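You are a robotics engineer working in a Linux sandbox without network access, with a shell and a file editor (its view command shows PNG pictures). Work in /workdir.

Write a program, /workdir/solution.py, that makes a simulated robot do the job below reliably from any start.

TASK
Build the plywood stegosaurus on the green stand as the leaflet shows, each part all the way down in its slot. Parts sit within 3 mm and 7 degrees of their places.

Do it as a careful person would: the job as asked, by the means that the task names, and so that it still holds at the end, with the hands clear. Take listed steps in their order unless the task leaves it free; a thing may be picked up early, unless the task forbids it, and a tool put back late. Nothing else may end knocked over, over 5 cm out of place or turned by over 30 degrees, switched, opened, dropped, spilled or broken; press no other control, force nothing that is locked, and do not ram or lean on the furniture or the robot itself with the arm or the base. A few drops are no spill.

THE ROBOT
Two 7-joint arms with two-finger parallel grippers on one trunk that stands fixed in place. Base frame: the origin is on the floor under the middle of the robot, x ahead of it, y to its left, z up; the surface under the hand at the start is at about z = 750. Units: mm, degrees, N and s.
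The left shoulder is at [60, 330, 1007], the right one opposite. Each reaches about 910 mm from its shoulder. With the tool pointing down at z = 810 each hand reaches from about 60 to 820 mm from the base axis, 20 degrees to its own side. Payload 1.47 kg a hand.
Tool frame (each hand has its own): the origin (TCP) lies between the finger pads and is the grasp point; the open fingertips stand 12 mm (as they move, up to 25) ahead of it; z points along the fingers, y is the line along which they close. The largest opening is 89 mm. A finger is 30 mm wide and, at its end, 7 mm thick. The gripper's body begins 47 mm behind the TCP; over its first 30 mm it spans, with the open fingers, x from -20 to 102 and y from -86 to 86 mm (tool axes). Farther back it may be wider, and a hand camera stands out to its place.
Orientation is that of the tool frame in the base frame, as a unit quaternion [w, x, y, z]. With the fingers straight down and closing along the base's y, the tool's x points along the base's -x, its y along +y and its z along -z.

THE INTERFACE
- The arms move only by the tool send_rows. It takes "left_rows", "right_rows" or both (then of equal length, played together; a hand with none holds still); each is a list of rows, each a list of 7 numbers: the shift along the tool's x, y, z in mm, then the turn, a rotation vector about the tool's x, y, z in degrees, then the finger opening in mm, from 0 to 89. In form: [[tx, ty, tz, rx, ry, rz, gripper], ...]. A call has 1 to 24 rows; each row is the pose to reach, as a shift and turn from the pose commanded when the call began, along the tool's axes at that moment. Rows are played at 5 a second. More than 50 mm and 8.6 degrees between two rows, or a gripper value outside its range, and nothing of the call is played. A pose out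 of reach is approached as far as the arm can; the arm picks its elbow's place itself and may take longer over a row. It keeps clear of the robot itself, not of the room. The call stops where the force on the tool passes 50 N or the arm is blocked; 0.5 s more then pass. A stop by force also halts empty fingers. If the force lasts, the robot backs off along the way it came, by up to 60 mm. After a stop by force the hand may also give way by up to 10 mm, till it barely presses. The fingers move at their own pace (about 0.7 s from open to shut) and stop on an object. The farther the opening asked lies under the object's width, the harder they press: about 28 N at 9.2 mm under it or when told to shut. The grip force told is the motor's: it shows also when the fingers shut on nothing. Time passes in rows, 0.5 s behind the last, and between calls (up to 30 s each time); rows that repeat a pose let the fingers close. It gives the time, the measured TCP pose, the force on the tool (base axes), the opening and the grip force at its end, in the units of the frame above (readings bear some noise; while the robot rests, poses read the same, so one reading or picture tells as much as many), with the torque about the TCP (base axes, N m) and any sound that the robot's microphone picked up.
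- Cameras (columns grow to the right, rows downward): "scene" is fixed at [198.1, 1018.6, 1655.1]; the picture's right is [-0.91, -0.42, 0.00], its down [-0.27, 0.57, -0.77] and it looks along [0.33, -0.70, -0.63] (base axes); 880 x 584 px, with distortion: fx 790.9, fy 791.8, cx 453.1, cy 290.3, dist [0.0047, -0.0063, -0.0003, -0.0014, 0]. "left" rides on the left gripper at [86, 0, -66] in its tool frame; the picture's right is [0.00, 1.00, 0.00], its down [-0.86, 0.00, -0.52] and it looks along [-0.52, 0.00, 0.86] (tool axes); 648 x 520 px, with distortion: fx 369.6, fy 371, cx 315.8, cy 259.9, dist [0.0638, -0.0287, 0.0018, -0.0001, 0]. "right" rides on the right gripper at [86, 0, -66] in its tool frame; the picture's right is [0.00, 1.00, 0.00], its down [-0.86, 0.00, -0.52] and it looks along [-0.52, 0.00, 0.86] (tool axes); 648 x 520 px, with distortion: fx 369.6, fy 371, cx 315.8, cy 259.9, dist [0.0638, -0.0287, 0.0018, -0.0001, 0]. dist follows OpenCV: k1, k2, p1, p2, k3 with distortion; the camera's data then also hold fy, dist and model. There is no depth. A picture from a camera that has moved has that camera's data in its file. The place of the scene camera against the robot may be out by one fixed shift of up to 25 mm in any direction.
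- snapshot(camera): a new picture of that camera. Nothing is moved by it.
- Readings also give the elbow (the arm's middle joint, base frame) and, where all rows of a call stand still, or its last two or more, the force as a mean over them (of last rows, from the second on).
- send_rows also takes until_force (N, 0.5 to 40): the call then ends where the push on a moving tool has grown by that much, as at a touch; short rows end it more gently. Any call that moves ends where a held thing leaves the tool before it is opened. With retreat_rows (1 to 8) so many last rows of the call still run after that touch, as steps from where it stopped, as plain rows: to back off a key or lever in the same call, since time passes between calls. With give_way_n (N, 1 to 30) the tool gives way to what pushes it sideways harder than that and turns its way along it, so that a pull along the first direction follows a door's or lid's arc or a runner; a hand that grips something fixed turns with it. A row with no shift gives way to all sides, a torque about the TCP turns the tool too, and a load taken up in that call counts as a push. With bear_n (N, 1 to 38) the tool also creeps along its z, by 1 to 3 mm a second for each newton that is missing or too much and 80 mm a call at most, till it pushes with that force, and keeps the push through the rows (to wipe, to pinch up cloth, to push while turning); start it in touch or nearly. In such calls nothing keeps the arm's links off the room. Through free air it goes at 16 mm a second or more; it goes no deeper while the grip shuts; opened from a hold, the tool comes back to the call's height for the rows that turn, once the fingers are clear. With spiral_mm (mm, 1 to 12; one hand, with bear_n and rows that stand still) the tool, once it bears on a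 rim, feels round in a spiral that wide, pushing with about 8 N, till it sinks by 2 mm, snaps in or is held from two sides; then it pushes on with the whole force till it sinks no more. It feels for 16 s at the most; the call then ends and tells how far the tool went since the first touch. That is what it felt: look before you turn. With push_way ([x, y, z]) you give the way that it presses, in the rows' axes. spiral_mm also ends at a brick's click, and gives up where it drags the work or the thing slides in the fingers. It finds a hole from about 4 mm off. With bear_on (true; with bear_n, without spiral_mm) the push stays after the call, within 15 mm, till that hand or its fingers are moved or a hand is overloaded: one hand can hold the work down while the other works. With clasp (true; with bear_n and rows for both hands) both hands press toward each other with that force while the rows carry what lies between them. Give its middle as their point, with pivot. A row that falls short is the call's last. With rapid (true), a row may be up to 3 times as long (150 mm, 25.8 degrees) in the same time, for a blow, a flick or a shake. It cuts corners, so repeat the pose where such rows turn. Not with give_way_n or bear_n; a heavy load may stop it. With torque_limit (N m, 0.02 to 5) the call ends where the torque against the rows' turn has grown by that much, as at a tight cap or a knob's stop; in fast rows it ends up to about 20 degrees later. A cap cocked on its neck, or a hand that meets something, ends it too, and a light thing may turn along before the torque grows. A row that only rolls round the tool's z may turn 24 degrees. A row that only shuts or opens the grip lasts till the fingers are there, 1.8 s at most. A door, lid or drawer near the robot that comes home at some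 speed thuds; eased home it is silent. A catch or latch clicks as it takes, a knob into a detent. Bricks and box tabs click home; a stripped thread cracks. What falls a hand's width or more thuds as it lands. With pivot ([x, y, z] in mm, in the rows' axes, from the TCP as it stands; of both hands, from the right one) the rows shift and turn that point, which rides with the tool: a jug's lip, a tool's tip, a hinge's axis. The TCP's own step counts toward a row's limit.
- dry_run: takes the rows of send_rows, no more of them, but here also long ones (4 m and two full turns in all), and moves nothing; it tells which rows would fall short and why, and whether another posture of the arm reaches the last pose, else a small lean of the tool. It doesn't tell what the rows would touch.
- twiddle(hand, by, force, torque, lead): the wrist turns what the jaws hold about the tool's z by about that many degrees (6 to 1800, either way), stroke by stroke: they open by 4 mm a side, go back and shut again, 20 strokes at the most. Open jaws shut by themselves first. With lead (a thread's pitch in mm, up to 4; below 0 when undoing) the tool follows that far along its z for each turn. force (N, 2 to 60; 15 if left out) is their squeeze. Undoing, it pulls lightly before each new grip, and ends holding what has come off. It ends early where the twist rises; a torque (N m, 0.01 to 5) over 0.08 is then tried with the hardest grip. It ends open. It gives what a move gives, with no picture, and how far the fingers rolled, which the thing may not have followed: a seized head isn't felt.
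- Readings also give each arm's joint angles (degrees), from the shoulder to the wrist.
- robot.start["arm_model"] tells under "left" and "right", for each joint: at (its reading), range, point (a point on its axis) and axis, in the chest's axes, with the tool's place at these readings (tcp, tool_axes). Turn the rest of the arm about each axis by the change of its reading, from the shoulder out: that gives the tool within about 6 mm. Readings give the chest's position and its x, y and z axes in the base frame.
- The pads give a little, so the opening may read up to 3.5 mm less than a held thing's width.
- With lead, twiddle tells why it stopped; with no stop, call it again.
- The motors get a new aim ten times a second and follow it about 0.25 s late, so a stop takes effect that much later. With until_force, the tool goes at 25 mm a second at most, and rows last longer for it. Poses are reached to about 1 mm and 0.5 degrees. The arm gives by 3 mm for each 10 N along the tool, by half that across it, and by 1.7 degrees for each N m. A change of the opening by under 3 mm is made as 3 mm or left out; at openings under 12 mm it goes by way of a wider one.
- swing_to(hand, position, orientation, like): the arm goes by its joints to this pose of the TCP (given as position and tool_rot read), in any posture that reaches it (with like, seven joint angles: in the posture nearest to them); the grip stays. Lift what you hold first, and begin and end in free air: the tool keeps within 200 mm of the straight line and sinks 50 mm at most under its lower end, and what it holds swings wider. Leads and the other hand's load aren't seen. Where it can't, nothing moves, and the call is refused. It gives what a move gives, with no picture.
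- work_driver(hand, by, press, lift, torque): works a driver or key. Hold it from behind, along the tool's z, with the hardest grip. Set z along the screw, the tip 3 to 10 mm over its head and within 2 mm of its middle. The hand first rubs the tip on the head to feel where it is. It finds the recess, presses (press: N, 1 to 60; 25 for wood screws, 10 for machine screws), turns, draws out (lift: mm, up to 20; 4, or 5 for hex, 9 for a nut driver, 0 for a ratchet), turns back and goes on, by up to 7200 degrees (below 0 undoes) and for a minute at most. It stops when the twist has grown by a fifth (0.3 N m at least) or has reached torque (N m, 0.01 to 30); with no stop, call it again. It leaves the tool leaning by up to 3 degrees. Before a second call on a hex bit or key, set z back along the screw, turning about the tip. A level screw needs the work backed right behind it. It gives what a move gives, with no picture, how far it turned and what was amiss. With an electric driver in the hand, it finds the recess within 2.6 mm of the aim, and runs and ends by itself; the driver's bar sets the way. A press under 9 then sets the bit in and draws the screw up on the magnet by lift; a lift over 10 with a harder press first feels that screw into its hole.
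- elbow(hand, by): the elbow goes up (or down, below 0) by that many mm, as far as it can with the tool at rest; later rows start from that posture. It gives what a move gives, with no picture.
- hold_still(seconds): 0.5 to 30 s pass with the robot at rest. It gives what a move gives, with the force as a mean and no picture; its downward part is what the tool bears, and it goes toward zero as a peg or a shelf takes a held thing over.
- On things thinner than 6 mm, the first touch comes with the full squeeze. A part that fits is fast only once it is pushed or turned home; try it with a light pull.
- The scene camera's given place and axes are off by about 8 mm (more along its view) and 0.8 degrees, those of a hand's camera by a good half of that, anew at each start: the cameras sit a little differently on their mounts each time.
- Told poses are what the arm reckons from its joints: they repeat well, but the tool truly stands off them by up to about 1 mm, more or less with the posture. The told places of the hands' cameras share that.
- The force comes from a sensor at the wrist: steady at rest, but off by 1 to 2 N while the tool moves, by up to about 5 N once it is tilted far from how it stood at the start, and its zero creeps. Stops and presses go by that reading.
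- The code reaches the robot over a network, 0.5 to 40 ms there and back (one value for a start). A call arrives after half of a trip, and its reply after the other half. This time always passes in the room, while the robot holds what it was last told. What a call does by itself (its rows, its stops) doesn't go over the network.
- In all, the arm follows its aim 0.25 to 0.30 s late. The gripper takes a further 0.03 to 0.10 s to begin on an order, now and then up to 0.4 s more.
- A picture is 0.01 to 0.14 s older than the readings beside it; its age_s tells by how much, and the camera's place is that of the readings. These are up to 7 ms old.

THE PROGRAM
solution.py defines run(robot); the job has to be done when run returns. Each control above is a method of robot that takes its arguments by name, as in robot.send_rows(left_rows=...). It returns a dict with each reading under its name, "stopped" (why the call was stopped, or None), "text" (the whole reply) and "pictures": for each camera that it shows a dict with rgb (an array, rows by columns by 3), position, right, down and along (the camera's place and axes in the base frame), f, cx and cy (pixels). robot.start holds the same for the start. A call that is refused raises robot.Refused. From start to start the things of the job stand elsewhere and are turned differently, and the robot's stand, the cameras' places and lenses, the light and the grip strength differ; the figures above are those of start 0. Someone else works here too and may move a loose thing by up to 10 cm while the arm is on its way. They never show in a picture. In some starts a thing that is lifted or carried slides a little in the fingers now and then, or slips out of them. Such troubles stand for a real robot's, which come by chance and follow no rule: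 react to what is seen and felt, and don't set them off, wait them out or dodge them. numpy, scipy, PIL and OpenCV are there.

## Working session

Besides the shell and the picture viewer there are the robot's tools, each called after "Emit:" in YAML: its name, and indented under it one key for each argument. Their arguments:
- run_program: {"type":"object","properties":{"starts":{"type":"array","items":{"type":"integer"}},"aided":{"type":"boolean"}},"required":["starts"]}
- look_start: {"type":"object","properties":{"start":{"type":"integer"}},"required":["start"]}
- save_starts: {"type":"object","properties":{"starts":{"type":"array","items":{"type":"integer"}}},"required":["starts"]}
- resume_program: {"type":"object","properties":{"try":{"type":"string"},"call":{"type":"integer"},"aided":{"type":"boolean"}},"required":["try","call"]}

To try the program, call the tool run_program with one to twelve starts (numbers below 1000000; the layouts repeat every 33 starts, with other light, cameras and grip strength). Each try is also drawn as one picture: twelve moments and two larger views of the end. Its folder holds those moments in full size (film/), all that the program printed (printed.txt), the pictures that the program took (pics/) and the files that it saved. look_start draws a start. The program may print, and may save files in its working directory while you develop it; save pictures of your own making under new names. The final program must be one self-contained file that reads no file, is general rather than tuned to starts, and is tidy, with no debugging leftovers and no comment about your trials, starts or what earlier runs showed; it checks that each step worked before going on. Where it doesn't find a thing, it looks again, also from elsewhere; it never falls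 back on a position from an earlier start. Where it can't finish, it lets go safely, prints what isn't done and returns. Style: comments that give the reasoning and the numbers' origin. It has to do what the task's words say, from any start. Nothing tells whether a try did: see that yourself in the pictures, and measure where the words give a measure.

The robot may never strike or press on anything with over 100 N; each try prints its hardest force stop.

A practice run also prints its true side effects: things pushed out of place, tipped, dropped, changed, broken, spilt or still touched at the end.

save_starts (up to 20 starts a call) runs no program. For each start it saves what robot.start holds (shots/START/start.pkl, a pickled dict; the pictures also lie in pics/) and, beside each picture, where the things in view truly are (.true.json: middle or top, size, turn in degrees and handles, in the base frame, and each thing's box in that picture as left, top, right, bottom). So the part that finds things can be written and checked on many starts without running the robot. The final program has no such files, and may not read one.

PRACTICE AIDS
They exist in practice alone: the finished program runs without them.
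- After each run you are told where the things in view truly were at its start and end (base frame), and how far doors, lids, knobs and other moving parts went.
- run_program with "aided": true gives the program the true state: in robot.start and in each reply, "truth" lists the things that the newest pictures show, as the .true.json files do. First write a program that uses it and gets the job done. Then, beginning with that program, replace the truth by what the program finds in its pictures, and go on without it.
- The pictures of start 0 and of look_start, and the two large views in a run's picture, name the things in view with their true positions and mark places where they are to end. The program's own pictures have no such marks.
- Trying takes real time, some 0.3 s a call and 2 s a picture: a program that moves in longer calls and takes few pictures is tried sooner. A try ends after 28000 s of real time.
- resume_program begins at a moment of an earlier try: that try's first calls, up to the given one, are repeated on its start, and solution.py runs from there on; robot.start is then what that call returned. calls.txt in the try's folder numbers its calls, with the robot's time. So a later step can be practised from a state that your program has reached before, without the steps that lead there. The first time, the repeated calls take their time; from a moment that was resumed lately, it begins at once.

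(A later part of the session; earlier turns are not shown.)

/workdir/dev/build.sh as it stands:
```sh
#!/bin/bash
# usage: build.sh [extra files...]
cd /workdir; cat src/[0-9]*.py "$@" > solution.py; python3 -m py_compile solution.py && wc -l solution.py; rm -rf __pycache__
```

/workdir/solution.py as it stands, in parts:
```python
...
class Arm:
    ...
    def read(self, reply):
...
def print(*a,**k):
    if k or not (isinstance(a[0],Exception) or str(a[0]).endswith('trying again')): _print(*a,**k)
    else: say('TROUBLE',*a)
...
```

```bash
cd /workdir && cat src/45_travel.py src/50_finding.py src/55_bench.py
```

```text
# ----------------------------------------------------------------------------------------------
# Getting about: the robot keeps clear neither of the room nor of its other hand, so ways are checked
# ----------------------------------------------------------------------------------------------

LINK_RADIUS = 58.0
ROOM = 14.0  # kept from everything on the way
ROOM_BETWEEN_HANDS = 25.0
CROSSING = TABLE + 195  # the finished model is 170 high


def box_distance(boxes, points):
    """The least distance of any point to any box; below 0 where one is inside."""
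    if not len(points):
        return np.inf
    out = np.maximum(boxes[:, None, 0::2] - points, points - boxes[:, None, 1::2])
    return (np.linalg.norm(np.maximum(out, 0), axis=-1) + np.minimum(out.max(-1), 0)).min()


def box_corners(boxes):
    return boxes[:, list(itertools.product((0, 1), (2, 3), (4, 5)))].reshape(-1, 3)


@functools.cache
def hand_dots(gap):
    return np.vstack([box(*sides, "hand").dots() for sides in hand_boxes(gap)])


def link_points(chain, joints):
    """Points along the middle of the arm, from the shoulder to the back of the hand."""
    tool, points, _ = chain.forward(joints)
    bends = [points[0], points[3], points[4], carry(tool, (0, 0, -235)), carry(tool, (0, 0, -190))]
    return np.vstack([np.linspace(a, b, n) for a, b, n in zip(bends, bends[1:], (8, 10, 3, 2))])


class Space:
    """What one arm, with what it holds, has to keep clear of at this moment."""

    def __init__(self, arm, things):
        self.arm, self.boxes = arm, hand_boxes(arm.gap)
        self.dots = np.vstack([np.zeros((0, 3))] + [carry(body.pose, body.dots)
                                                    for body in things if body is not arm.held])
        if arm.held:
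            inside = carry(arm.held.local, arm.held.corners)
            self.boxes = np.vstack([self.boxes, np.c_[inside.min(0), inside.max(0)].ravel()])
        self.corners = box_corners(self.boxes)

    def opened(self, gap):
        """The same space for an empty hand that is open this far."""
        space = copy.copy(self)
        space.boxes = hand_boxes(gap)
        space.corners = box_corners(space.boxes)
        return space

    def around(self, point):
        """Forget what a hand at this point can't touch, which makes checks faster."""
        self.dots = self.dots[np.linalg.norm(self.dots - point, axis=1) < 230]
        return self

    def other(self):
        """Points on the other hand, and along its column and arm; also where it has reserved room."""
        other = self.arm.other
        stations, dots = other.reserved or [(other.pose, other.joints)], hand_dots(round(other.gap))[::9]
        if other.held:
            dots = np.vstack([dots, carry(other.held.local, other.held.dots[::3])])
        column = other.chain.shoulder + list(itertools.product((-35, 35), (-35, 35), (30, -60, -150)))
        return (np.vstack([carry(pose, dots) for pose, _ in stations]),
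                np.vstack([column] + [link_points(other.chain, joints) for _, joints in stations]))

    def apart(self):
        """The room to keep from the other arm; one that already stands closer may still leave."""
        return min(ROOM_BETWEEN_HANDS, self.to_arms(self.arm.pose, self.arm.joints) - 2)

    def hand_distance(self, pose, points, most=50.0):
        points = carry(inverse(pose), points)
        near = ((points > self.corners.min(0) - most) & (points < self.corners.max(0) + most)).all(1)
        return min(box_distance(self.boxes, points[near]), most)

    def to_things(self, pose, most=30.0):
        """The room between the hand and the table or anything on it, if it is less than most."""
        return min(self.hand_distance(pose, self.dots, most), carry(pose, self.corners)[:, 2].min() - TABLE)

    def to_arms(self, pose, joints):
        """The room between the two arms, and between this one's links and what is on the table."""
        (dots, other_links), links = self.other, link_points(self.arm.chain, joints)
        lowest = links[:, 2].min() - LINK_RADIUS
        crowd = np.vstack([self.dots[self.dots[:, 2] > lowest - 50], dots])
        return min(lowest - TABLE, cdist(links, crowd).min() - LINK_RADIUS,
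                   cdist(links, other_links).min() - 2 * LINK_RADIUS, self.hand_distance(pose, dots),
                   self.hand_distance(pose, other_links, 50 + LINK_RADIUS) - LINK_RADIUS)

    def fits(self, pose, joints, room=ROOM):
        return joints is not None and self.to_things(pose) > room and self.to_arms(pose, joints) > self.apart

    def follow(self, start, joints, goal, room=ROOM):
        """The joint angles at the end of a straight move, or None if it can't be made."""
        for pose in between(start, goal, 20, 8):
            joints = None if joints is None else self.arm.chain.solve(pose, joints)
            if not self.fits(pose, joints, room):
                return None
        return joints

    def sweep(self, first, last):
        """Whether a swing by the joints is clear; it is given more room than a straight move."""
        count = int(np.abs(last - first).max() / 3) + 2
        return all(self.fits(self.arm.chain.forward(joints)[0], joints, ROOM + 10)
                   for joints in np.linspace(first, last, count))


def raised(arm, pose, height, least_pull=0.0):
    """The pose that much higher, drawn toward the shoulder as far as needed to be in reach."""
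    inward = unit((arm.chain.shoulder - pose[:3, 3]) * (1, 1, 0))
    for pull in least_pull + np.linspace(0, height, 6):
        high = shift(*(inward * pull + (0, 0, height))) @ pose
        if arm.chain.solve(high) is not None:
            break
    return high


def ways_up(space, pose, joints, room):
    """Poses a straight move away that are above all things, even shifted ones, with their joints."""
    needed = max(CROSSING - carry(pose, space.corners)[:, 2].min(), 0)
    for extra, pull in ((0, 0), (50, 0), (40, 90), (120, 0), (120, 160), (200, 80)):
        high = raised(space.arm, pose, needed + extra, pull)
        there = space.follow(pose, joints, high, room)
        if there is not None:
            yield high, there
    if joints is not None and needed < 60:
        yield pose, joints


def pairs(firsts, seconds):
    """All pairs from two slow generators, those of their early items first."""
    known = [], []
    for first, second in itertools.zip_longest(firsts, seconds):
        if first:
            known[0].append(first)
            yield from ((first, other) for other in known[1])
        if second:
            known[1].append(second)
            yield from ((other, second) for other in known[0])


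def plan_way(arm, goal, things):
    """A clear way to the goal, as a function that goes there, or None.

    All but short ways lead up, across and down. An empty hand crosses by a swing, which also sets
    the elbow right again; a part is carried straight where the joints allow it.
    """
    space, (apart, askew) = Space(arm, things), distance(arm.pose, goal)
    if apart < 1.5 and askew < 0.5:
        return lambda: True
    leaving, coming = (min(ROOM, space.to_things(pose) - 1.5) for pose in (arm.pose, goal))
    if apart < 130 and askew < 25:
        if space.follow(arm.pose, arm.joints, goal, min(leaving, coming)) is not None:
            return lambda: arm.move(goal)
    for (up, first), (down, last) in pairs(ways_up(space, arm.pose, arm.joints, leaving),
                                           ways_up(space, goal, arm.chain.solve(goal), coming)):
        if arm.held and space.follow(down, space.follow(up, first, down), goal, coming) is not None:
            return lambda: arm.move(up, down, goal)
        if space.sweep(first, last):
            return lambda: arm.move(up) and arm.swing(down, last) and arm.move(goal)
    return None


def resting_pose(arm):
    """Out of the other arm's way, even at the model's near end: high up, and out to the side."""
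    return shift(arm.chain.shoulder[0] + 270, 1.5 * arm.chain.shoulder[1], TABLE + 290) @ turn(z=180) @ DOWN


def wriggle_out(arm, things):
    """Get an arm out of a posture that no planned way leads from; whether it has moved.

    The robot may know a way up that is out of bounds here. Then any clear swing will do that
    brings the joints nearer to where they are at rest.
    """
    space, rest = Space(arm, things), arm.chain.solve(resting_pose(arm))
    room = min(ROOM, space.to_things(arm.pose) - 1.5)
    lifts = (shift(z=height) @ arm.pose for height in np.arange(15, CROSSING + 40 - arm.pose[2, 3], 15))
    arm.move(*itertools.takewhile(lambda pose: space.fits(pose, arm.joints, room), lifts), speed=100)
    shares = np.random.default_rng(0).uniform(-0.2, 1, (60, 7))
    for joints in arm.joints + shares * (rest - arm.joints):
        if arm.chain.ease(joints) > JOINT_MARGIN and space.sweep(arm.joints, joints):
            if arm.swing(arm.chain.forward(joints)[0], joints):
                return True
    return False


def go_to_rest(arm, things):
    for _ in range(3):
        way = plan_way(arm, resting_pose(arm), things)
        if way and way():
            return True
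        if not wriggle_out(arm, things):
            break
    return False


def travel(arm, goals, things):
    """Take the hand to the first goal that there is a way to; whether it got there.

    goals is a function, as the choice changes once an arm has gone to rest to make room.
    An arm that has reserved room is at work and stays.
    """
    for resting in (None, arm.other, arm, arm.other):
        if resting and (resting.reserved or not go_to_rest(resting, things)):
            continue
        ways = (plan_way(arm, goal, things) for goal in itertools.islice(goals(), 5))
        way = next(filter(None, ways), None)
        if way and (way() or arm.stopped):
            return not arm.stopped
    return False


# ----------------------------------------------------------------------------------------------
# Finding the stand and the racks: footprints on a colour map of the table, then an edge fit
# ----------------------------------------------------------------------------------------------

CELL = 3.0  # mm a cell of the map
MAP_X, MAP_Y = np.arange(220, 960, CELL), np.arange(-600, 760, CELL)  # all that the arms can reach
VIEW_LEEWAY = (0.7, 0.7, 0.7, 0.1, 0.1, 0.1)  # the tool stands off its told pose by up to 1 mm
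MOUNT_LEEWAY = (5, 5, 8, 0.6, 0.6, 0.6)


def on_table(mm, degrees):
    """The leeway of something that stands on the table."""
    return mm, mm, 0, 0, 0, degrees


def table_grey(tones):
    """The bare table is the palest hue of which there is much, whatever cast the camera has."""
    pale = tones[np.abs(tones[:, 1:]).max(1) < 0.5]
    return np.median(pale, 0) if len(pale) else np.zeros(3)


def table_tones(view, points):
    """The colours at these points (rows, columns, 3) against the table's grey, and which are seen."""
    camera = view.enter()
    pixels = view.project(points)
    seen = view.shows(pixels) & ((points - camera[:3, 3]) @ camera[:3, 2] > 50)
    seen[seen] = cast(camera[:3, 3], unit(points[seen] - camera[:3, 3]), view.hands)[1] < 0
    tones = sample(view.tones, np.clip(pixels, -9, 999))
    return tones - table_grey(tones[seen]), seen


def colour_maps(views):
    """How green, how dark brown and how bare each cell of the table looks, over all views."""
    points = np.dstack([*np.meshgrid(MAP_X, MAP_Y), np.full((len(MAP_Y), len(MAP_X)), TABLE + 10)])
    sums, count = np.zeros((3, *points.shape[:2]), np.float32), np.zeros(points.shape[:2], np.float32)
    for view in views:
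        tones, seen = table_tones(view, points)
        green = tones[..., 2] > 0.6
        wooden = (tones[..., 1] > 0.5) & ~green
        rack = wooden & (tones[..., 2] < 0.05)  # plywood and the floor are yellower
        sums += np.array([green, rack, ~green & ~wooden & (tones[..., 0] > -0.9)]) * seen
        count += seen
    return dict(zip(("green", "rack", "table"), sums / np.maximum(count, 1)))


def footprint_matches(body, maps, things, count=4):
    """The poses at which the body's base is filled with its colour and has bare table all round."""
    base = body.slabs[0]
    colour = maps[list(PAINTS)[base.face]].copy()
    for other in things:
        if other.parent is None and other is not body:
            cells = (carry(other.pose, other.corners)[:, :2] - (MAP_X[0], MAP_Y[0])) / CELL
            cv2.fillPoly(colour, [cv2.convexHull(np.rint(cells).astype(np.int32))], 0)
    half = int(np.abs(base.outline).max() * 1.42 / CELL) + 6
    best, turned = np.full(colour.shape, -9.0), np.zeros(colour.shape)
    for angle in range(0, 180, 5):
        outline = base.outline @ turn(z=angle)[:2, :2].T / CELL + half
        inside = cv2.fillPoly(np.zeros((2 * half + 1,) * 2, np.float32), [np.rint(outline).astype(int)], 1)
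        rim = cv2.dilate(inside, np.ones((9, 9))) - inside
        score = (cv2.filter2D(colour - 0.5 * maps["table"], -1, inside / inside.sum())
                 + cv2.filter2D(0.5 * maps["table"] - colour, -1, rim / rim.sum()))
        turned[score > best], best = angle, np.maximum(best, score)
    poses = []
    for _ in range(count):
        row, column = np.unravel_index(best.argmax(), best.shape)
        poses.append(shift(MAP_X[column], MAP_Y[row], TABLE) @ turn(z=turned[row, column]))
        cv2.circle(best, (int(column), int(row)), 15, -9.0, -1)
    return poses


def locate(body, load, views, maps, things):
    """Place the stand or a rack, with the parts on it as its load. True if it was found."""
    before, results = body.local, []
    # The cameras' mounts may not be fitted yet, so each view may be off by itself.
    free = {body: on_table(10, 5), **{view.tool: (3, 3, 3, 0.3, 0.3, 0.3) for view in views}}
    # What stands on a rack smears its footprint, so the fit also starts a little to either side.
    for pose, aside, angle in itertools.product(footprint_matches(body, maps, things), (0, 14, -14), (0, 180)):
        body.local = pose @ shift(y=aside) @ turn(z=angle)
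        fit = Fit(views, [body] + load, things, free, (14, 9, 5, 3), spacing=6)
        found, total = fit.count(tolerance=1.8)
        results.append((found / (total + 60), body.local))  # a corner alone proves nothing
        fit.undo()
        if angle and max(share for share, _ in results) > 0.68:
            break
    share, pose = max(results, key=lambda result: result[0])
    body.local = pose if share > 0.6 else before
    return share > 0.6


def locate_leaflet(holder, views, things):
    """The leaflet, behind the holder, to keep clear of; taken as wider if its sides don't show."""
    board, results = Body("leaflet", leaflet_slabs()), []
    for aside, behind, angle in itertools.product(range(-120, 121, 40), (50, 85), (-8, 8)):
        board.local = holder.pose @ shift(aside, behind) @ turn(z=angle)
        fit = Fit(views, [board], things, {board: on_table(30, 10)}, (25, 15, 8, 4), spacing=12)
        results.append((fit.matched(tolerance=2.5), board.local))
    share, pose = max(results, key=lambda result: result[0])
    return Body("leaflet", leaflet_slabs(0 if share > 0.65 else 60), local=pose)


# ----------------------------------------------------------------------------------------------
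# The bench: what is known to be where, and looking at it
# ----------------------------------------------------------------------------------------------

# Views of the whole table from 430 mm away: hand, spot looked at, bearing and elevation.
SURVEYS = [[("left", 620, 380, 180, 88), ("right", 620, -230, 180, 88),
            ("left", 640, 120, 170, 70), ("right", 680, -30, 195, 62)],
           [("left", 480, 420, 180, 75), ("right", 480, -300, 180, 75),
            ("left", 430, 150, 110, 72), ("right", 430, -50, 250, 72),
            ("left", 700, 480, 200, 65), ("right", 700, -330, 160, 65)]]
WELL_MATCHED = 0.5  # things in their place match by 0.6 to 0.95, a wrong pose by under 0.4


class Bench:
    """Both arms and everything on the table."""

    def __init__(self, robot):
        self.arms = {side: Arm(robot, side) for side in ("left", "right")}
        self.arms["left"].other, self.arms["right"].other = self.arms["right"], self.arms["left"]
        self.stand = Body("stand", stand_slabs())
        self.racks = {name: Body(name, slabs) for name, (slabs, _) in RACKS.items()}
        self.parts = [Body(kind, part_slabs(kind), self.racks[name], shift(*place))
                      for name, (_, layout) in RACKS.items() for kind, *place in layout]
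        self.parts.append(Body("skull", part_slabs("skull")))  # it isn't always in its groove
        self.found = []  # the stand, the racks and loose parts, once their place is known
        self.leaflet = None

    def family(self, root):
        """A thing with all that it carries."""
        return [root] + [part for part in self.parts if root in part.lineage()[1:]]

    @property
    def things(self):
        return ([body for root in self.found for body in self.family(root)]
                + [arm.held for arm in self.arms.values() if arm.held])

    @property
    def obstacles(self):
        return self.things + ([self.leaflet] if self.leaflet else [])

    def holder(self, part):
        return next((arm for arm in self.arms.values() if arm.held is part), None)

    def nearest_arms(self, point):
        return sorted(self.arms.values(), key=lambda arm: np.linalg.norm(arm.chain.shoulder - point))

    def lose(self, part):
        """The part is no longer known to be anywhere; its pose tells where to begin to look."""
        part.put(part.pose)
        self.found = [root for root in self.found if root is not part]

    def go(self, arm, goal):
        if not travel(arm, lambda: [goal], self.obstacles):
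            raise Failed(f"the {arm.side} hand didn't get through")

    def view_from(self, arm, poses):
        """A picture from the first of these poses that can be got to, or None. Shut fingers hide much."""
        if not travel(arm, poses, self.obstacles):
            return None
        arm.set_fingers(arm.opening if arm.held else WIDE_OPEN)
        return arm.look()

    def views_from_above(self, spots):
        views = []
        for side, x, y, bearing, elevation in spots:
            poses = [self.arms[side].aimed((x, y, TABLE), 430, bearing + off, elevation) for off in (0, 20, -20)]
            views.append(self.view_from(self.arms[side], lambda: poses))
        return [view for view in views if view]

    def survey(self, wanted):
        """Find the stand or racks from high up; what is missed is looked for from elsewhere."""
        views = []
        for spots in SURVEYS:
            views += self.views_from_above(spots)
            maps = colour_maps(views)
            for root in list(wanted):
                if locate(root, self.family(root)[1:], views, maps, self.things):
                    wanted.remove(root)
                    self.found += [root] * (root not in self.found)
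            if not wanted:
                return views
        raise Failed(f"the {wanted[0].name} can't be found")

    def viewpoints(self, arm, points, choices):
        """Clear tool poses for these choices (see Arm.aimed); first those that show most points."""
        space, target, poor = Space(arm, self.obstacles), points.mean(0), []
        space = space if arm.held else space.opened(WIDE_OPEN)
        screens = [body for body in self.things if body is not arm.held]
        screens.append(arm.other.shape(Body("tool", local=arm.other.pose)))
        for choice in choices:
            pose = arm.aimed(target, *choice)
            joints = arm.chain.solve(pose)
            if (joints is not None and space.to_things(pose) > ROOM + 12
                    and space.to_arms(pose, joints) > ROOM_BETWEEN_HANDS + 12):
                eye = (pose @ arm.mount.local)[:3, 3]
                far = cast(eye, unit(points - eye), screens)[0]
                shown = np.mean(far > np.linalg.norm(points - eye, axis=1) - 8)
                if shown > 0.7:
                    yield pose
                else:
                    poor.append((shown, pose))
        yield from (pose for _, pose in sorted(poor, key=lambda view: -view[0]))

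    def look_at(self, arm, points, choices):
        return self.view_from(arm, lambda: self.viewpoints(arm, points, choices))

    def check(self, root, view, slack=6):
        """Follow a thing that may have shifted a little. If it isn't there, it is sought: False."""
        fit = Fit([view] if view else [], self.family(root), self.things,
                  {root: on_table(slack, slack / 3)}, (2 * slack, slack, 4, 2), spacing=5)
        if fit.matched(tolerance=1.8) > WELL_MATCHED:
            return True
        fit.undo()
        self.survey([root])
        return False

    def update(self, views):
        """Bring the stand and the racks up to date, which shift by a little as they are worked on."""
        free = {root: on_table(2, 0.7) for root in self.found if root not in self.parts}
        free.update({view.tool: VIEW_LEEWAY for view in views})
        Fit(views, self.things, [], free, (8, 4, 2), spacing=6)

    def calibrate(self, views):
        """Fit the cameras' mounts, which sit off their told places, along with the things seen."""
        free = {root: on_table(10, 3) for root in self.found}
        free.update({view.tool: VIEW_LEEWAY for view in views})
        free.update({arm.mount: MOUNT_LEEWAY for arm in self.arms.values()})
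        return Fit(views, self.things, [], free, (12, 7, 4, 2), spacing=6)

    def calibration_views(self):
        """The bare stand from all round: only turning the hand shows where its camera sits."""
        views, spots = [], carry(self.stand.pose, [(x, 0, 20) for x in (-LEGS_AT, 0, LEGS_AT)])
        for side, sign in (("left", 1), ("right", -1)):
            for away, bearing, elevation, roll in ((230, 0, 60, 180), (250, 90, 35, 180), (230, 150, 50, 180),
                                                   (250, -80, 65, 180), (330, 120, 85, 0)):
                choices = [(away, sign * (bearing + off), elevation + up, roll)
                           for up in (0, 10) for off in (0, 20, -20, 40, -40)]
                views.append(self.look_at(self.arms[side], spots, choices))
            self.go(self.arms[side], resting_pose(self.arms[side]))
        return [view for view in views if view]
```

```bash
cd /workdir && cat src/58_search.py src/65_grasping.py
```

```text
# ----------------------------------------------------------------------------------------------
# Searching for a loose part, which may lie any way: poses are tried against the colours of its faces
# and rim where nothing known explains them, and the best are handed to the edge fit
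# ----------------------------------------------------------------------------------------------

LOOSE = (4, 4, 4, 6, 6, 6)


def misfit(tones, paint, darkest, lightest):
    """0 to 1: how badly this paint, shaded within these bounds, explains tones (against the table's).

    Shade deepens a hue by up to a third but hardly changes its angle. The angle of the plywood's
    faces is only 12 degrees off that of their rims and of the racks.
    """
    brightness, *hue = LOG_PAINTS[paint] @ TONES
    strength, light = np.hypot(*hue), tones[..., 0] - brightness
    off = (tones[..., 1] + 1j * tones[..., 2]) * np.exp(-1j * np.arctan2(hue[1], hue[0])) - strength
    errors = ((light - np.clip(light, darkest, lightest)) / 0.15,
              (off.real - np.clip(off.real, 0, np.clip(-0.5 * light, 0, 0.35))) / (0.1 + 0.1 * strength),
              off.imag / (0.04 + 0.03 * strength))
    return np.minimum(sum(error ** 2 for error in errors) / 9, 1)


class Evidence:
    """How much better (-1 to 1) a slab's face and its rim explain a view's colours than known things do."""

    def __init__(self, view, slab, scene):
        self.view, self.camera = view, view.enter()
        tones, valid = view.tones[::2, ::2], view.valid[::2, ::2]
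        pixels = 2 * np.indices(valid.shape)[::-1].reshape(2, -1).T
        far, owner, known, normal = cast(self.camera[:3, 3], view.rays(pixels), scene + view.hands)
        self.far, owner, known, level = (a.reshape(valid.shape) for a in (far, owner, known, normal[:, 2] > 0.7))
        tones = tones - table_grey(tones[owner < 0])
        unexplained = np.ones(valid.shape)
        for paint, flat in itertools.product(np.unique(known), (True, False)):
            there = ndimage.binary_dilation((known == paint) & (level == flat), np.ones((3, 3)))
            motley = paint in (PAINT["label"], PAINT["paper"], PAINT["hand"])
            errors = 0 if motley else misfit(tones[there], paint, *((-0.9, 0.35) if flat else (-1.5, 0.1)))
            unexplained[there] = np.minimum(unexplained[there], errors)
        scores = np.array([unexplained - misfit(tones, paint, -1.2, 0.25) for paint in (slab.face, slab.side)])
        # The floor is wooden too, but what shows of it runs out of the picture.
        patches = ndimage.label((scores.max(0) > 0.3) & (owner < 0) | ~valid)[0]
        self.scores = scores * ~np.isin(patches, np.unique(patches[~valid]))

    def at(self, points):
        """Both scores where these points would show; 0 if they would be hidden."""
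        seen = carry(inverse(self.camera), points)
        column, row = np.moveaxis(np.clip(self.view.pixels(seen) + 1, 0, self.view.size - 1).astype(int) // 2, -1, 0)
        return self.scores[:, row, column] * (np.linalg.norm(seen, axis=-1) < self.far[row, column] + 5)


def hot_spots(evidence, centre, reach, step):
    """Up to three clouds of points that more than one view takes for the part, the largest first."""
    grid = np.moveaxis(np.mgrid[centre[0] - reach:centre[0] + reach:step, centre[1] - reach:centre[1] + reach:step,
                                TABLE + 3:TABLE + 170:step], 0, -1)
    votes = sum((each.at(grid).max(0) for each in evidence), np.zeros(grid.shape[:3]))
    weight = np.where(votes > 1.1, votes, 0)
    clouds, count = ndimage.label(ndimage.binary_dilation(weight > 0, np.ones((3, 3, 3))))
    sizes = ndimage.sum(weight ** 2, clouds, range(1, count + 1))
    return [grid[(clouds == number + 1) & (weight > 0)] for number in np.argsort(-sizes)[:3]]


def likely_poses(part, evidence, cloud):
    """Poses in which the part covers the most evidence, by repeated trial and selection."""
    slab, random = part.slabs[0], np.random.default_rng(0)
    area, length = len(slab.grid(1)), np.linalg.norm(slab.runs, axis=1).sum()
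    face = slab.lifted(slab.grid(np.sqrt(area / 60)), [0])
    rim = slab.rim(0.5)[::int(length / 12)]
    outward = slab.lifted(slab.outward[cdist(rim, slab.outline + slab.runs / 2).argmin(1)], [0])
    middle, size = face.mean(0), np.ptp(face, axis=0).max()
    spots = np.vstack([face, slab.lifted(rim, [0])]) - middle

    def merit(turns, places):
        axes, total = turns.as_matrix(), 0
        points = spots @ axes.transpose(0, 2, 1) + places[:, None]
        for each in evidence:
            eye = np.einsum("hi,hij->hj", unit(each.camera[:3, 3] - places), axes)
            near_side = points[:, :len(face)] + (slab.high * np.sign(eye[:, 1:2]) * axes[:, :, 1])[:, None]
            total = (total + np.abs(eye[:, 1]) * each.at(near_side)[0].mean(1) + length * thickness(part) / area
                     * (np.maximum(eye @ outward.T, 0) * each.at(points[:, len(face):])[1]).mean(1))
        return total - 0.1 * np.maximum(TABLE - points[..., 2].min(1), 0)

    # A third of the first tries lie about flat, a third stand about upright, a third are anyhow.
    angles = random.uniform(-180, 180, (6000, 3))
    angles[:2000, 1] = random.choice((-90, 90), 2000) + random.normal(0, 10, 2000)
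    angles[2000:4000, :2] = random.normal(0, 10, (2000, 2))
    turns = Rotation.from_euler("yxz", angles, degrees=True)
    places = (cloud[random.integers(len(cloud), size=len(angles))] + cloud.mean(0)) / 2
    best = np.argsort(-merit(turns, places))[:120]
    turns, places = turns[best], places[best]
    for spread in np.geomspace(7, 1, 14):
        parents = np.repeat(np.arange(len(places)), 16)
        noise = random.normal(0, spread, (len(parents), 6)) * (np.arange(len(parents)) % 16 > 0)[:, None]
        turns = turns[parents] * Rotation.from_rotvec(noise[:, :3] * (2, 120 / size, 120 / size), degrees=True)
        places = places[parents] + 0.6 * noise[:, 3:]
        merits = merit(turns, places).reshape(-1, 16)
        best = (16 * np.arange(len(merits)) + merits.argmax(1))[np.argsort(-merits.max(1))]
        turns, places = turns[best], places[best]
    poses = []
    for axes, place in zip(turns.as_matrix(), places):
        pose = from_axes(place, axes.T) @ shift(*-middle)
        if all(np.hypot(*distance(ways_round(part, pose, other)[0], pose)) > 12 for other in poses):
            poses.append(pose)
    return poses[:8]


def seek(bench, part, views, spot):
    """Find the part near a spot in these views. True if it is found, and then it counts as loose.

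    Parts are much alike, so a pose counts only where a view shows something that isn't yet known.
    """
    best, slab = (0, part.pose), part.slabs[0]
    bench.lose(part)
    evidence = [Evidence(view, slab, bench.obstacles) for view in views]
    for cloud in hot_spots(evidence, spot, 230, 5):
        for pose in likely_poses(part, evidence, cloud):
            part.local = pose
            share = Fit(views, [part], bench.things, {part: LOOSE}, (9, 5, 3, 2), spacing=3).matched()
            face = carry(part.pose, slab.lifted(slab.grid(3), [0]))
            if share > max(best[0], 0.45) and any(each.at(face).max(0).mean() > 0.33 for each in evidence):
                best = share, part.local
        if best[0] > 0.6:
            break
    part.local = best[1]
    bench.found += [part] * bool(best[0])
    return bool(best[0])


def views_round(bench, spot):
    """Pictures of a spot from above and, low enough to show upright faces, from four sides."""
    views, points = [], spot + np.array([(0, 0, 0), (30, 0, 0), (-30, 0, 0), (0, 30, 0), (0, -30, 0)])
    for bearing, elevation in ((180, 80), (135, 42), (45, 48), (-45, 48), (-135, 42)):
        choices = [(away, bearing + off, min(elevation + up, 90), roll) for roll in (180, 0) for up in (0, 12, 24)
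                   for away in (290, 360) for off in (0, 25, -25)]
        looks = (bench.look_at(arm, points, choices) for arm in bench.nearest_arms(spot))
        views += itertools.islice(filter(None, looks), 1)
    bench.update(views)
    return views


def search(bench, part):
    """Look for a loose part round where it was last known to be, then all over the table."""
    bench.lose(part)

    def spots():
        yield np.r_[part.middle[:2], TABLE + 25]
        views = [view for spots in SURVEYS for view in bench.views_from_above(spots)]
        bench.update(views)
        evidence = [Evidence(view, part.slabs[0], bench.obstacles) for view in views]
        yield from (cloud.mean(0) for cloud in hot_spots(evidence, (MAP_X.mean(), MAP_Y.mean()), 680, 8))

    for spot in spots():
        views = views_round(bench, spot)
        if seek(bench, part, views, spot):
            break
    else:
        raise Failed(f"the {part.name} can't be found")

    # What fell may have knocked a neighbour over.
    neighbours = [other for other in bench.parts if other.parent in bench.racks.values()
                  and np.linalg.norm(other.middle - part.middle) < 150]
    if neighbours:
        fit = Fit(views, neighbours, bench.things, {other: IN_RACK for other in neighbours})
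        for other in list(filter(fit.lacks, neighbours)):
            seek(bench, other, views, spot)


def recheck(bench, part, view):
    """Follow a loose part by the little that the hand's own view may differ from the earlier ones."""
    fit = Fit([view], [part], bench.things, {part: (1, 1, 1, 1, 1, 1)}, (8, 4, 2), spacing=3)
    # A rim has the racks' colour, so from above little may show of a part that stands on one.
    if fit.matched(tolerance=1.8) < 0.4:
        fit.undo()
    if fit.matched(tolerance=1.8) < 0.2 and fit.count()[1] > 40:
        raise Failed(f"the {part.name} is no longer where it was")


# ----------------------------------------------------------------------------------------------
# Choosing grips. A part goes into the model held by its faces, from above. One that can't be taken
# like that, as it lies flat, is taken by its rim and handed to the other hand.
# ----------------------------------------------------------------------------------------------

UP = np.array([0.0, 0.0, 1.0])
# The fingers open by this much more than a part's width: to come down round it, and to let go.
WAY_IN, WAY_OUT = 15.0, 9.0
PAD = np.mgrid[-14:15:2, 0:1, -29:0:2].reshape(3, -1).T  # the end of a pad, 4 mm^2 a point
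STEEP = 0.45  # the hand has to point downward by at least this sine
TILTS = (0, 10, -10, 20, -20, 30, -30, 40, -40)


class Grip:
    """A way to hold a part: the fingertips' pose in its frame, its width between them, and a rating."""

    def __init__(self, tips, width, flaws=0.0):
        self.tips, self.width, self.flaws = tips, width, flaws
        self.tool = tips @ shift(z=-finger_lead(width))

    def both_ways(self):
        """With the camera on the one side or on the other."""
        return [Grip(self.tips @ turn(z=half), self.width, self.flaws) for half in (180, 0)]


def thickness(part):
    return np.ptp(part.corners[:, 1])


def pad_area(part, tips):
    return 4 * part.slabs[0].covers(carry(tips, PAD)[:, [0, 2]]).sum()


def top_grips(part, tilt):
    """Grips on the faces from above, with the hand tilted so far in the part's plane; best first.

    What counts is the area under the pads, and that they are near the middle. The spots beside the
    middle are for ribs and rings, whose tops end up only 3 to 7 mm above the backbone's.
    """
    outline, grips = part.slabs[0].outline, []
    top = outline[np.abs(outline[:, 0]) < 40, 1].max()
    for x, depth in itertools.product((0, 10, -10, 20.5, -20.5, 23, -23, 26, -26), range(8, 33, 2)):
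        tips = shift(x, 0, top - depth) @ turn(y=tilt) @ DOWN
        area = pad_area(part, tips)
        if area > 90:
            grips.append((min(area, 550) - 8 * abs(x) - 2 * depth, Grip(tips, thickness(part))))
    return [grip for _, grip in sorted(grips, key=lambda rated: -rated[0])]


def face_grips(part):
    """Grips on the faces from all round, for a part that leans on something."""
    rim = part.slabs[0].lifted(part.slabs[0].rim(2), [0])
    for angle in range(0, 360, 15):
        frame = turn(y=angle) @ DOWN
        across, _, along = carry(inverse(frame), rim).T
        for x, depth in itertools.product(np.arange(across.min(), across.max(), 8), (18, 12)):
            tips = frame @ shift(x, 0, along[np.abs(across - x) < 15].min(initial=999) + depth)
            if pad_area(part, tips) > 110:
                yield Grip(tips, thickness(part))


def pinch(rim):
    """What closing pads meet of these rim points (fingertips' frame): from and to along y, and askew.

    None if it would squirt out: where the two touches aren't opposite within 12 degrees, or where
    the rim runs outward by more than that within 2 mm of a pad's edge.
    """
    inside, beside = (rim[(np.abs(rim[:, 0]) < half) & (rim[:, 2] < front)] for half, front in ((13, -0.5), (17, 2)))
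    if not len(inside):
        return None
    low, high = inside[:, 1].min(), inside[:, 1].max()
    first, second = inside[inside[:, 1] < low + 0.4, 0], inside[inside[:, 1] > high - 0.4, 0]
    skew = max(first.min() - second.max(), second.min() - first.max())
    steady = skew < 0.2 * (high - low) and np.ptp(beside[:, 1]) < high - low + 0.85
    return (low, high, max(skew, -4) / (high - low)) if steady and 12 < high - low < WIDE_OPEN - WAY_IN else None


def rim_grips(part):
    """Grips across the rim from the part's upper face, the fingertips level with its lower one."""
    rim = part.slabs[0].lifted(part.slabs[0].rim(1), [0])
    facing = turn(x=90 * np.sign(part.pose[2, 1]))
    for tilt, angle in itertools.product((0, 15, -15, 30, -30), range(0, 180, 15)):
        frame = facing @ turn(z=angle)
        across = carry(inverse(frame), rim)[:, 0]
        depth = thickness(part) / 2 - 0.3 - 15 * abs(np.sin(np.radians(tilt)))
        for x in np.arange(max(across.min(), -110) - 12, min(across.max(), 110) + 12, 3):
            tips = frame @ shift(x, 0, depth) @ turn(y=tilt)
            span = pinch(carry(inverse(tips), rim))
            if span:
                low, high, askew = span
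                yield Grip(tips @ shift(y=(low + high) / 2), high - low, 2 + abs(tilt) / 5 + 10 * askew)


def way_out(tool):
    """The steepest way along which open fingers slide off what lies between them."""
    return unit(UP - tool[2, 1] * tool[:3, 1])


def leaned(arm, part, lean):
    """The part's pose if it leans by so many degrees toward the arm, about its foot."""
    toward = np.sign(carry(inverse(part.pose), arm.chain.shoulder)[1])
    return part.pose @ turn(x=-toward * lean)


def coming_in(arm, part, grip, lean):
    """Where the open hand comes down: leaning, but with the part midway between its pads."""
    taken, pad = leaned(arm, part, lean) @ grip.tips, (0, 0, -10)
    return shift(*(carry(part.pose @ grip.tips, pad) - carry(taken, pad))) @ taken @ inverse(grip.tips) @ grip.tool


def gets_at(space, tool, width, room):
    """Whether the open hand has this much room all the way down to this pose."""
    if tool[2, 2] > -STEEP or any(np.less(distance(tool, old), (6, 12)).all() for old in space.arm.tried):
        return False
    space, way = space.opened(width + WAY_IN), way_out(tool)
    return all(space.to_things(shift(*(way * back)) @ tool, 5) > room for back in (0, 12, 30, 55))


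def reaches(arm, *poses):
    """Whether the arm can go straight through these poses."""
    joints = arm.chain.solve(poses[0])
    for a, b in zip(poses, poses[1:]):
        for pose in between(a, b, 100, 25):
            joints = None if joints is None else arm.chain.solve(pose, joints)
    return joints is not None


def rise_over(part, grip):
    """How far the fingers have to go out to be 12 mm clear of the part."""
    tips = carry(part.pose @ grip.tips, [(-15, 0, 0), (15, 0, 0)])
    way = way_out(part.pose @ grip.tool)
    return (carry(part.pose, part.corners) @ way).max() - (tips @ way).min() + 12


def can_lift(arm, tool, rise):
    lifted = shift(*((rise + 4) * way_out(tool))) @ tool
    return reaches(arm, tool, lifted, raised(arm, lifted, 120))


def can_lower(arm, tool):
    return reaches(arm, tool, shift(z=120) @ tool)


def ways_round(part, pose, seat):
    """All but the backbone and the skull fit either way round; the lesser turn comes first."""
    return sorted((seat, seat @ turn(z=180)) if part.name in HALF_OUTLINES else (seat,),
                  key=lambda put: distance(pose, put)[1])


def seat_space(bench, arm, part, seat):
    """The space for the hand as it lets go of the part in its seat."""
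    others = [body for body in bench.obstacles if body is not part]
    return Space(arm, others).around(seat[:3, 3]).opened(thickness(part) + WAY_OUT)


def seat_grips(bench, arm, part, seat):
    """For each tilt, lists of the grips with which this arm could set the part in, with their room.

    There is a list for each way round of the part and of the hand. They are worked out on demand.
    """
    space = seat_space(bench, arm, part, seat)

    @functools.cache
    def lists(tilt):
        grips, found = [grip.both_ways() for grip in top_grips(part, tilt)], []
        for put, side in itertools.product(ways_round(part, part.pose, seat), (0, 1)):
            rooms = [(both[side], space.to_things(put @ both[side].tool, 5)) for both in grips]
            rooms = [(grip, room) for grip, room in rooms if room > 1]
            if rooms and can_lower(arm, put @ rooms[0][0].tool):
                found.append(rooms)
        return found
    return lists


def direct_grip(bench, arm, part, seat):
    """A grip that suits both where the part is and its seat, with the lean that it takes; or None.

    The upright hand reaches 715 mm. Farther off it tilts in the part's plane, which the part
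    doesn't notice, and only if that won't do does it make the part lean.
    """
    here, lists = Space(arm, bench.obstacles).around(part.middle), seat_grips(bench, arm, part, seat)
    far = np.hypot(*(part.middle - arm.chain.shoulder)[:2]) > 660
    slants = sorted(itertools.product(range(0, 11 if far else 1, 2), TILTS), key=lambda s: 12 * s[0] + abs(s[1]))
    for least, (lean, tilt) in itertools.product((2.5, 1.0), slants):
        if (part.pose @ turn(y=tilt))[2, 2] < STEEP:
            continue
        for rooms in lists(tilt):
            tools = ((grip, coming_in(arm, part, grip, lean)) for grip, room in rooms if room > least)
            clear = ((grip, tool) for grip, tool in tools if gets_at(here, tool, grip.width, least))
            for grip, tool in itertools.islice(clear, 1):
                if can_lift(arm, tool, rise_over(part, grip)):
                    return grip, lean
    return None


class Takers:
    """The grips with which an arm could take a part out of the other hand and set it in."""

    def __init__(self, bench, arm, part, seat):
        lists = seat_grips(bench, arm, part, seat)
        rated = [(rank + abs(tilt) / 2, grip) for tilt in (0, 20, -20, 40, -40) for rooms in lists(tilt)
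                 for rank, (grip, room) in enumerate(rooms) if room > 2 and pad_area(part, grip.tips) > 90]
        self.grips = [grip for _, grip in sorted(rated, key=lambda each: each[0])]
        self.backs = np.array([inverse(grip.tool) for grip in self.grips]).reshape(-1, 4, 4)
        self.boxes = hand_boxes(thickness(part) + WAY_IN)

    def beside(self, tool, width, room):
        """Those that leave this room to a hand that holds the part at this pose, also as it opens."""
        dots = np.vstack([hand_dots(round(gap)) for gap in (width, width + WAY_OUT)])
        fingers, hand = (carry(tool, dots[dots[:, 2] > back]) for back in (5, -150))
        # A quick sieve first: are the holding fingertips in the way of the taking ones?
        seen = np.abs(self.backs[:, :3, :3] @ fingers[::3].T + self.backs[:, :3, 3:] + [[0], [0], [50]])
        free = ~(seen < np.c_[[15, self.boxes[4, 3], self.boxes[4, 5] + 50]] + room).all(1).any(1)
        across = self.backs[:, 2, :3] @ tool[:3, 2] < 0.5
        for number in np.flatnonzero(free & across)[:30]:
            if box_distance(self.boxes, carry(self.backs[number], hand)) > room:
                yield self.grips[number]


def first_grip(bench, arm, part, seat):
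    """Any grip that gets the part up, if possible one that leaves room for the other hand; or None."""
    others = [body for body in bench.obstacles if body is not part]
    here, beside = (Space(arm, things).around(part.middle) for things in (bench.obstacles, others))
    takers, fallback = Takers(bench, arm.other, part, seat), None
    middle = part.slabs[0].lifted(part.slabs[0].grid(3), [0]).mean(0)
    grips = sorted(itertools.chain(face_grips(part), rim_grips(part)),
                   key=lambda grip: np.linalg.norm(grip.tips[:3, 3] - middle) + 8 * grip.flaws)
    for (room, spare), both in itertools.product(((2.5, 6), (2.5, 3.5), (1.0, 3.5)), grips):
        for grip in both.both_ways():
            # The fingertips may come down to what the part lies on, so the room is measured higher up.
            tool = part.pose @ grip.tool
            high = shift(*(way_out(tool) * (room + 0.5))) @ tool
            if gets_at(here, high, grip.width, room) and beside.opened(grip.width + 1).to_things(high, 5) > 0.7:
                useful = next(takers.beside(grip.tool, grip.width, spare), None)
                if (useful or not fallback) and can_lift(arm, tool, rise_over(part, grip)):
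                    if useful:
                        return grip, 0
                    fallback = grip, 0
    return fallback
```

```bash
cd /workdir && cat dev/ed.py; dev/build.sh; python3 -m pyflakes solution.py 2>&1 | head; python3 - <<'E'
import ast,re,collections
s=open('solution.py').read()
t=ast.parse(s)
names=collections.Counter(re.findall(r'[A-Za-z_]\w*',re.sub(r'#.*','',s)))
for n in ast.walk(t):
    if isinstance(n,(ast.FunctionDef,ast.ClassDef)) and names[n.name]<2: print('def',n.name)
    if isinstance(n,ast.Name) and isinstance(n.ctx,ast.Store) and names[n.id]<2: print('name',n.id,n.lineno)
loads=collections.Counter(n.attr for n in ast.walk(t) if isinstance(n,ast.Attribute) and isinstance(n.ctx,ast.Load))
for n in ast.walk(t):
    if isinstance(n,ast.Attribute) and isinstance(n.ctx,ast.Store) and not loads[n.attr]: print('attr',n.attr,n.lineno)
for f in ast.walk(t):
    if isinstance(f,ast.FunctionDef):
        L={n.id for n in ast.walk(f) if isinstance(n,ast.Name) and isinstance(n.ctx,ast.Load)}
        for a in f.args.args:
            if a.arg not in L and a.arg!='self': print('arg',f.name,a.arg)
        for n in ast.walk(f):
            if isinstance(n,ast.Name) and isinstance(n.ctx,ast.Store) and n.id not in L and n.id!='_': print('local',f.name,n.id)
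print([(i+1,len(l)) for i,l in enumerate(s.split('\n')) if len(l)>116])
print([f.name for f in ast.walk(t) if isinstance(f,(ast.FunctionDef,ast.ClassDef)) and not ast.get_docstring(f) and f.end_lineno-f.lineno>5])
E
```

```text
def edit(f,*pairs):
    s=open(f'/workdir/src/{f}.py').read()
    for a,b in pairs:
        assert s.count(a)==1,(f,a,s.count(a)); s=s.replace(a,b)
    open(f'/workdir/src/{f}.py','w').write(s)
def swap(f,start,end,new):
    s=open(f'/workdir/src/{f}.py').read(); a=s.index(start); b=s.index(end,a+1) if end else len(s)
    open(f'/workdir/src/{f}.py','w').write(s[:a]+new+s[b:])
2457 solution.py
python3.13: No module named pyflakes
name ACROSS 107
attr force 800
local plan_push ends
[(1380, 117), (1714, 117), (1915, 118), (2083, 118)]
['part_slabs', 'go_to_rest', 'pick', 'run', '__init__', '__init__', '__init__', '__init__', '__init__', 'read', '__init__', '__init__', '__init__', 'merit', 'carry_out', 'lists', '__init__']
```

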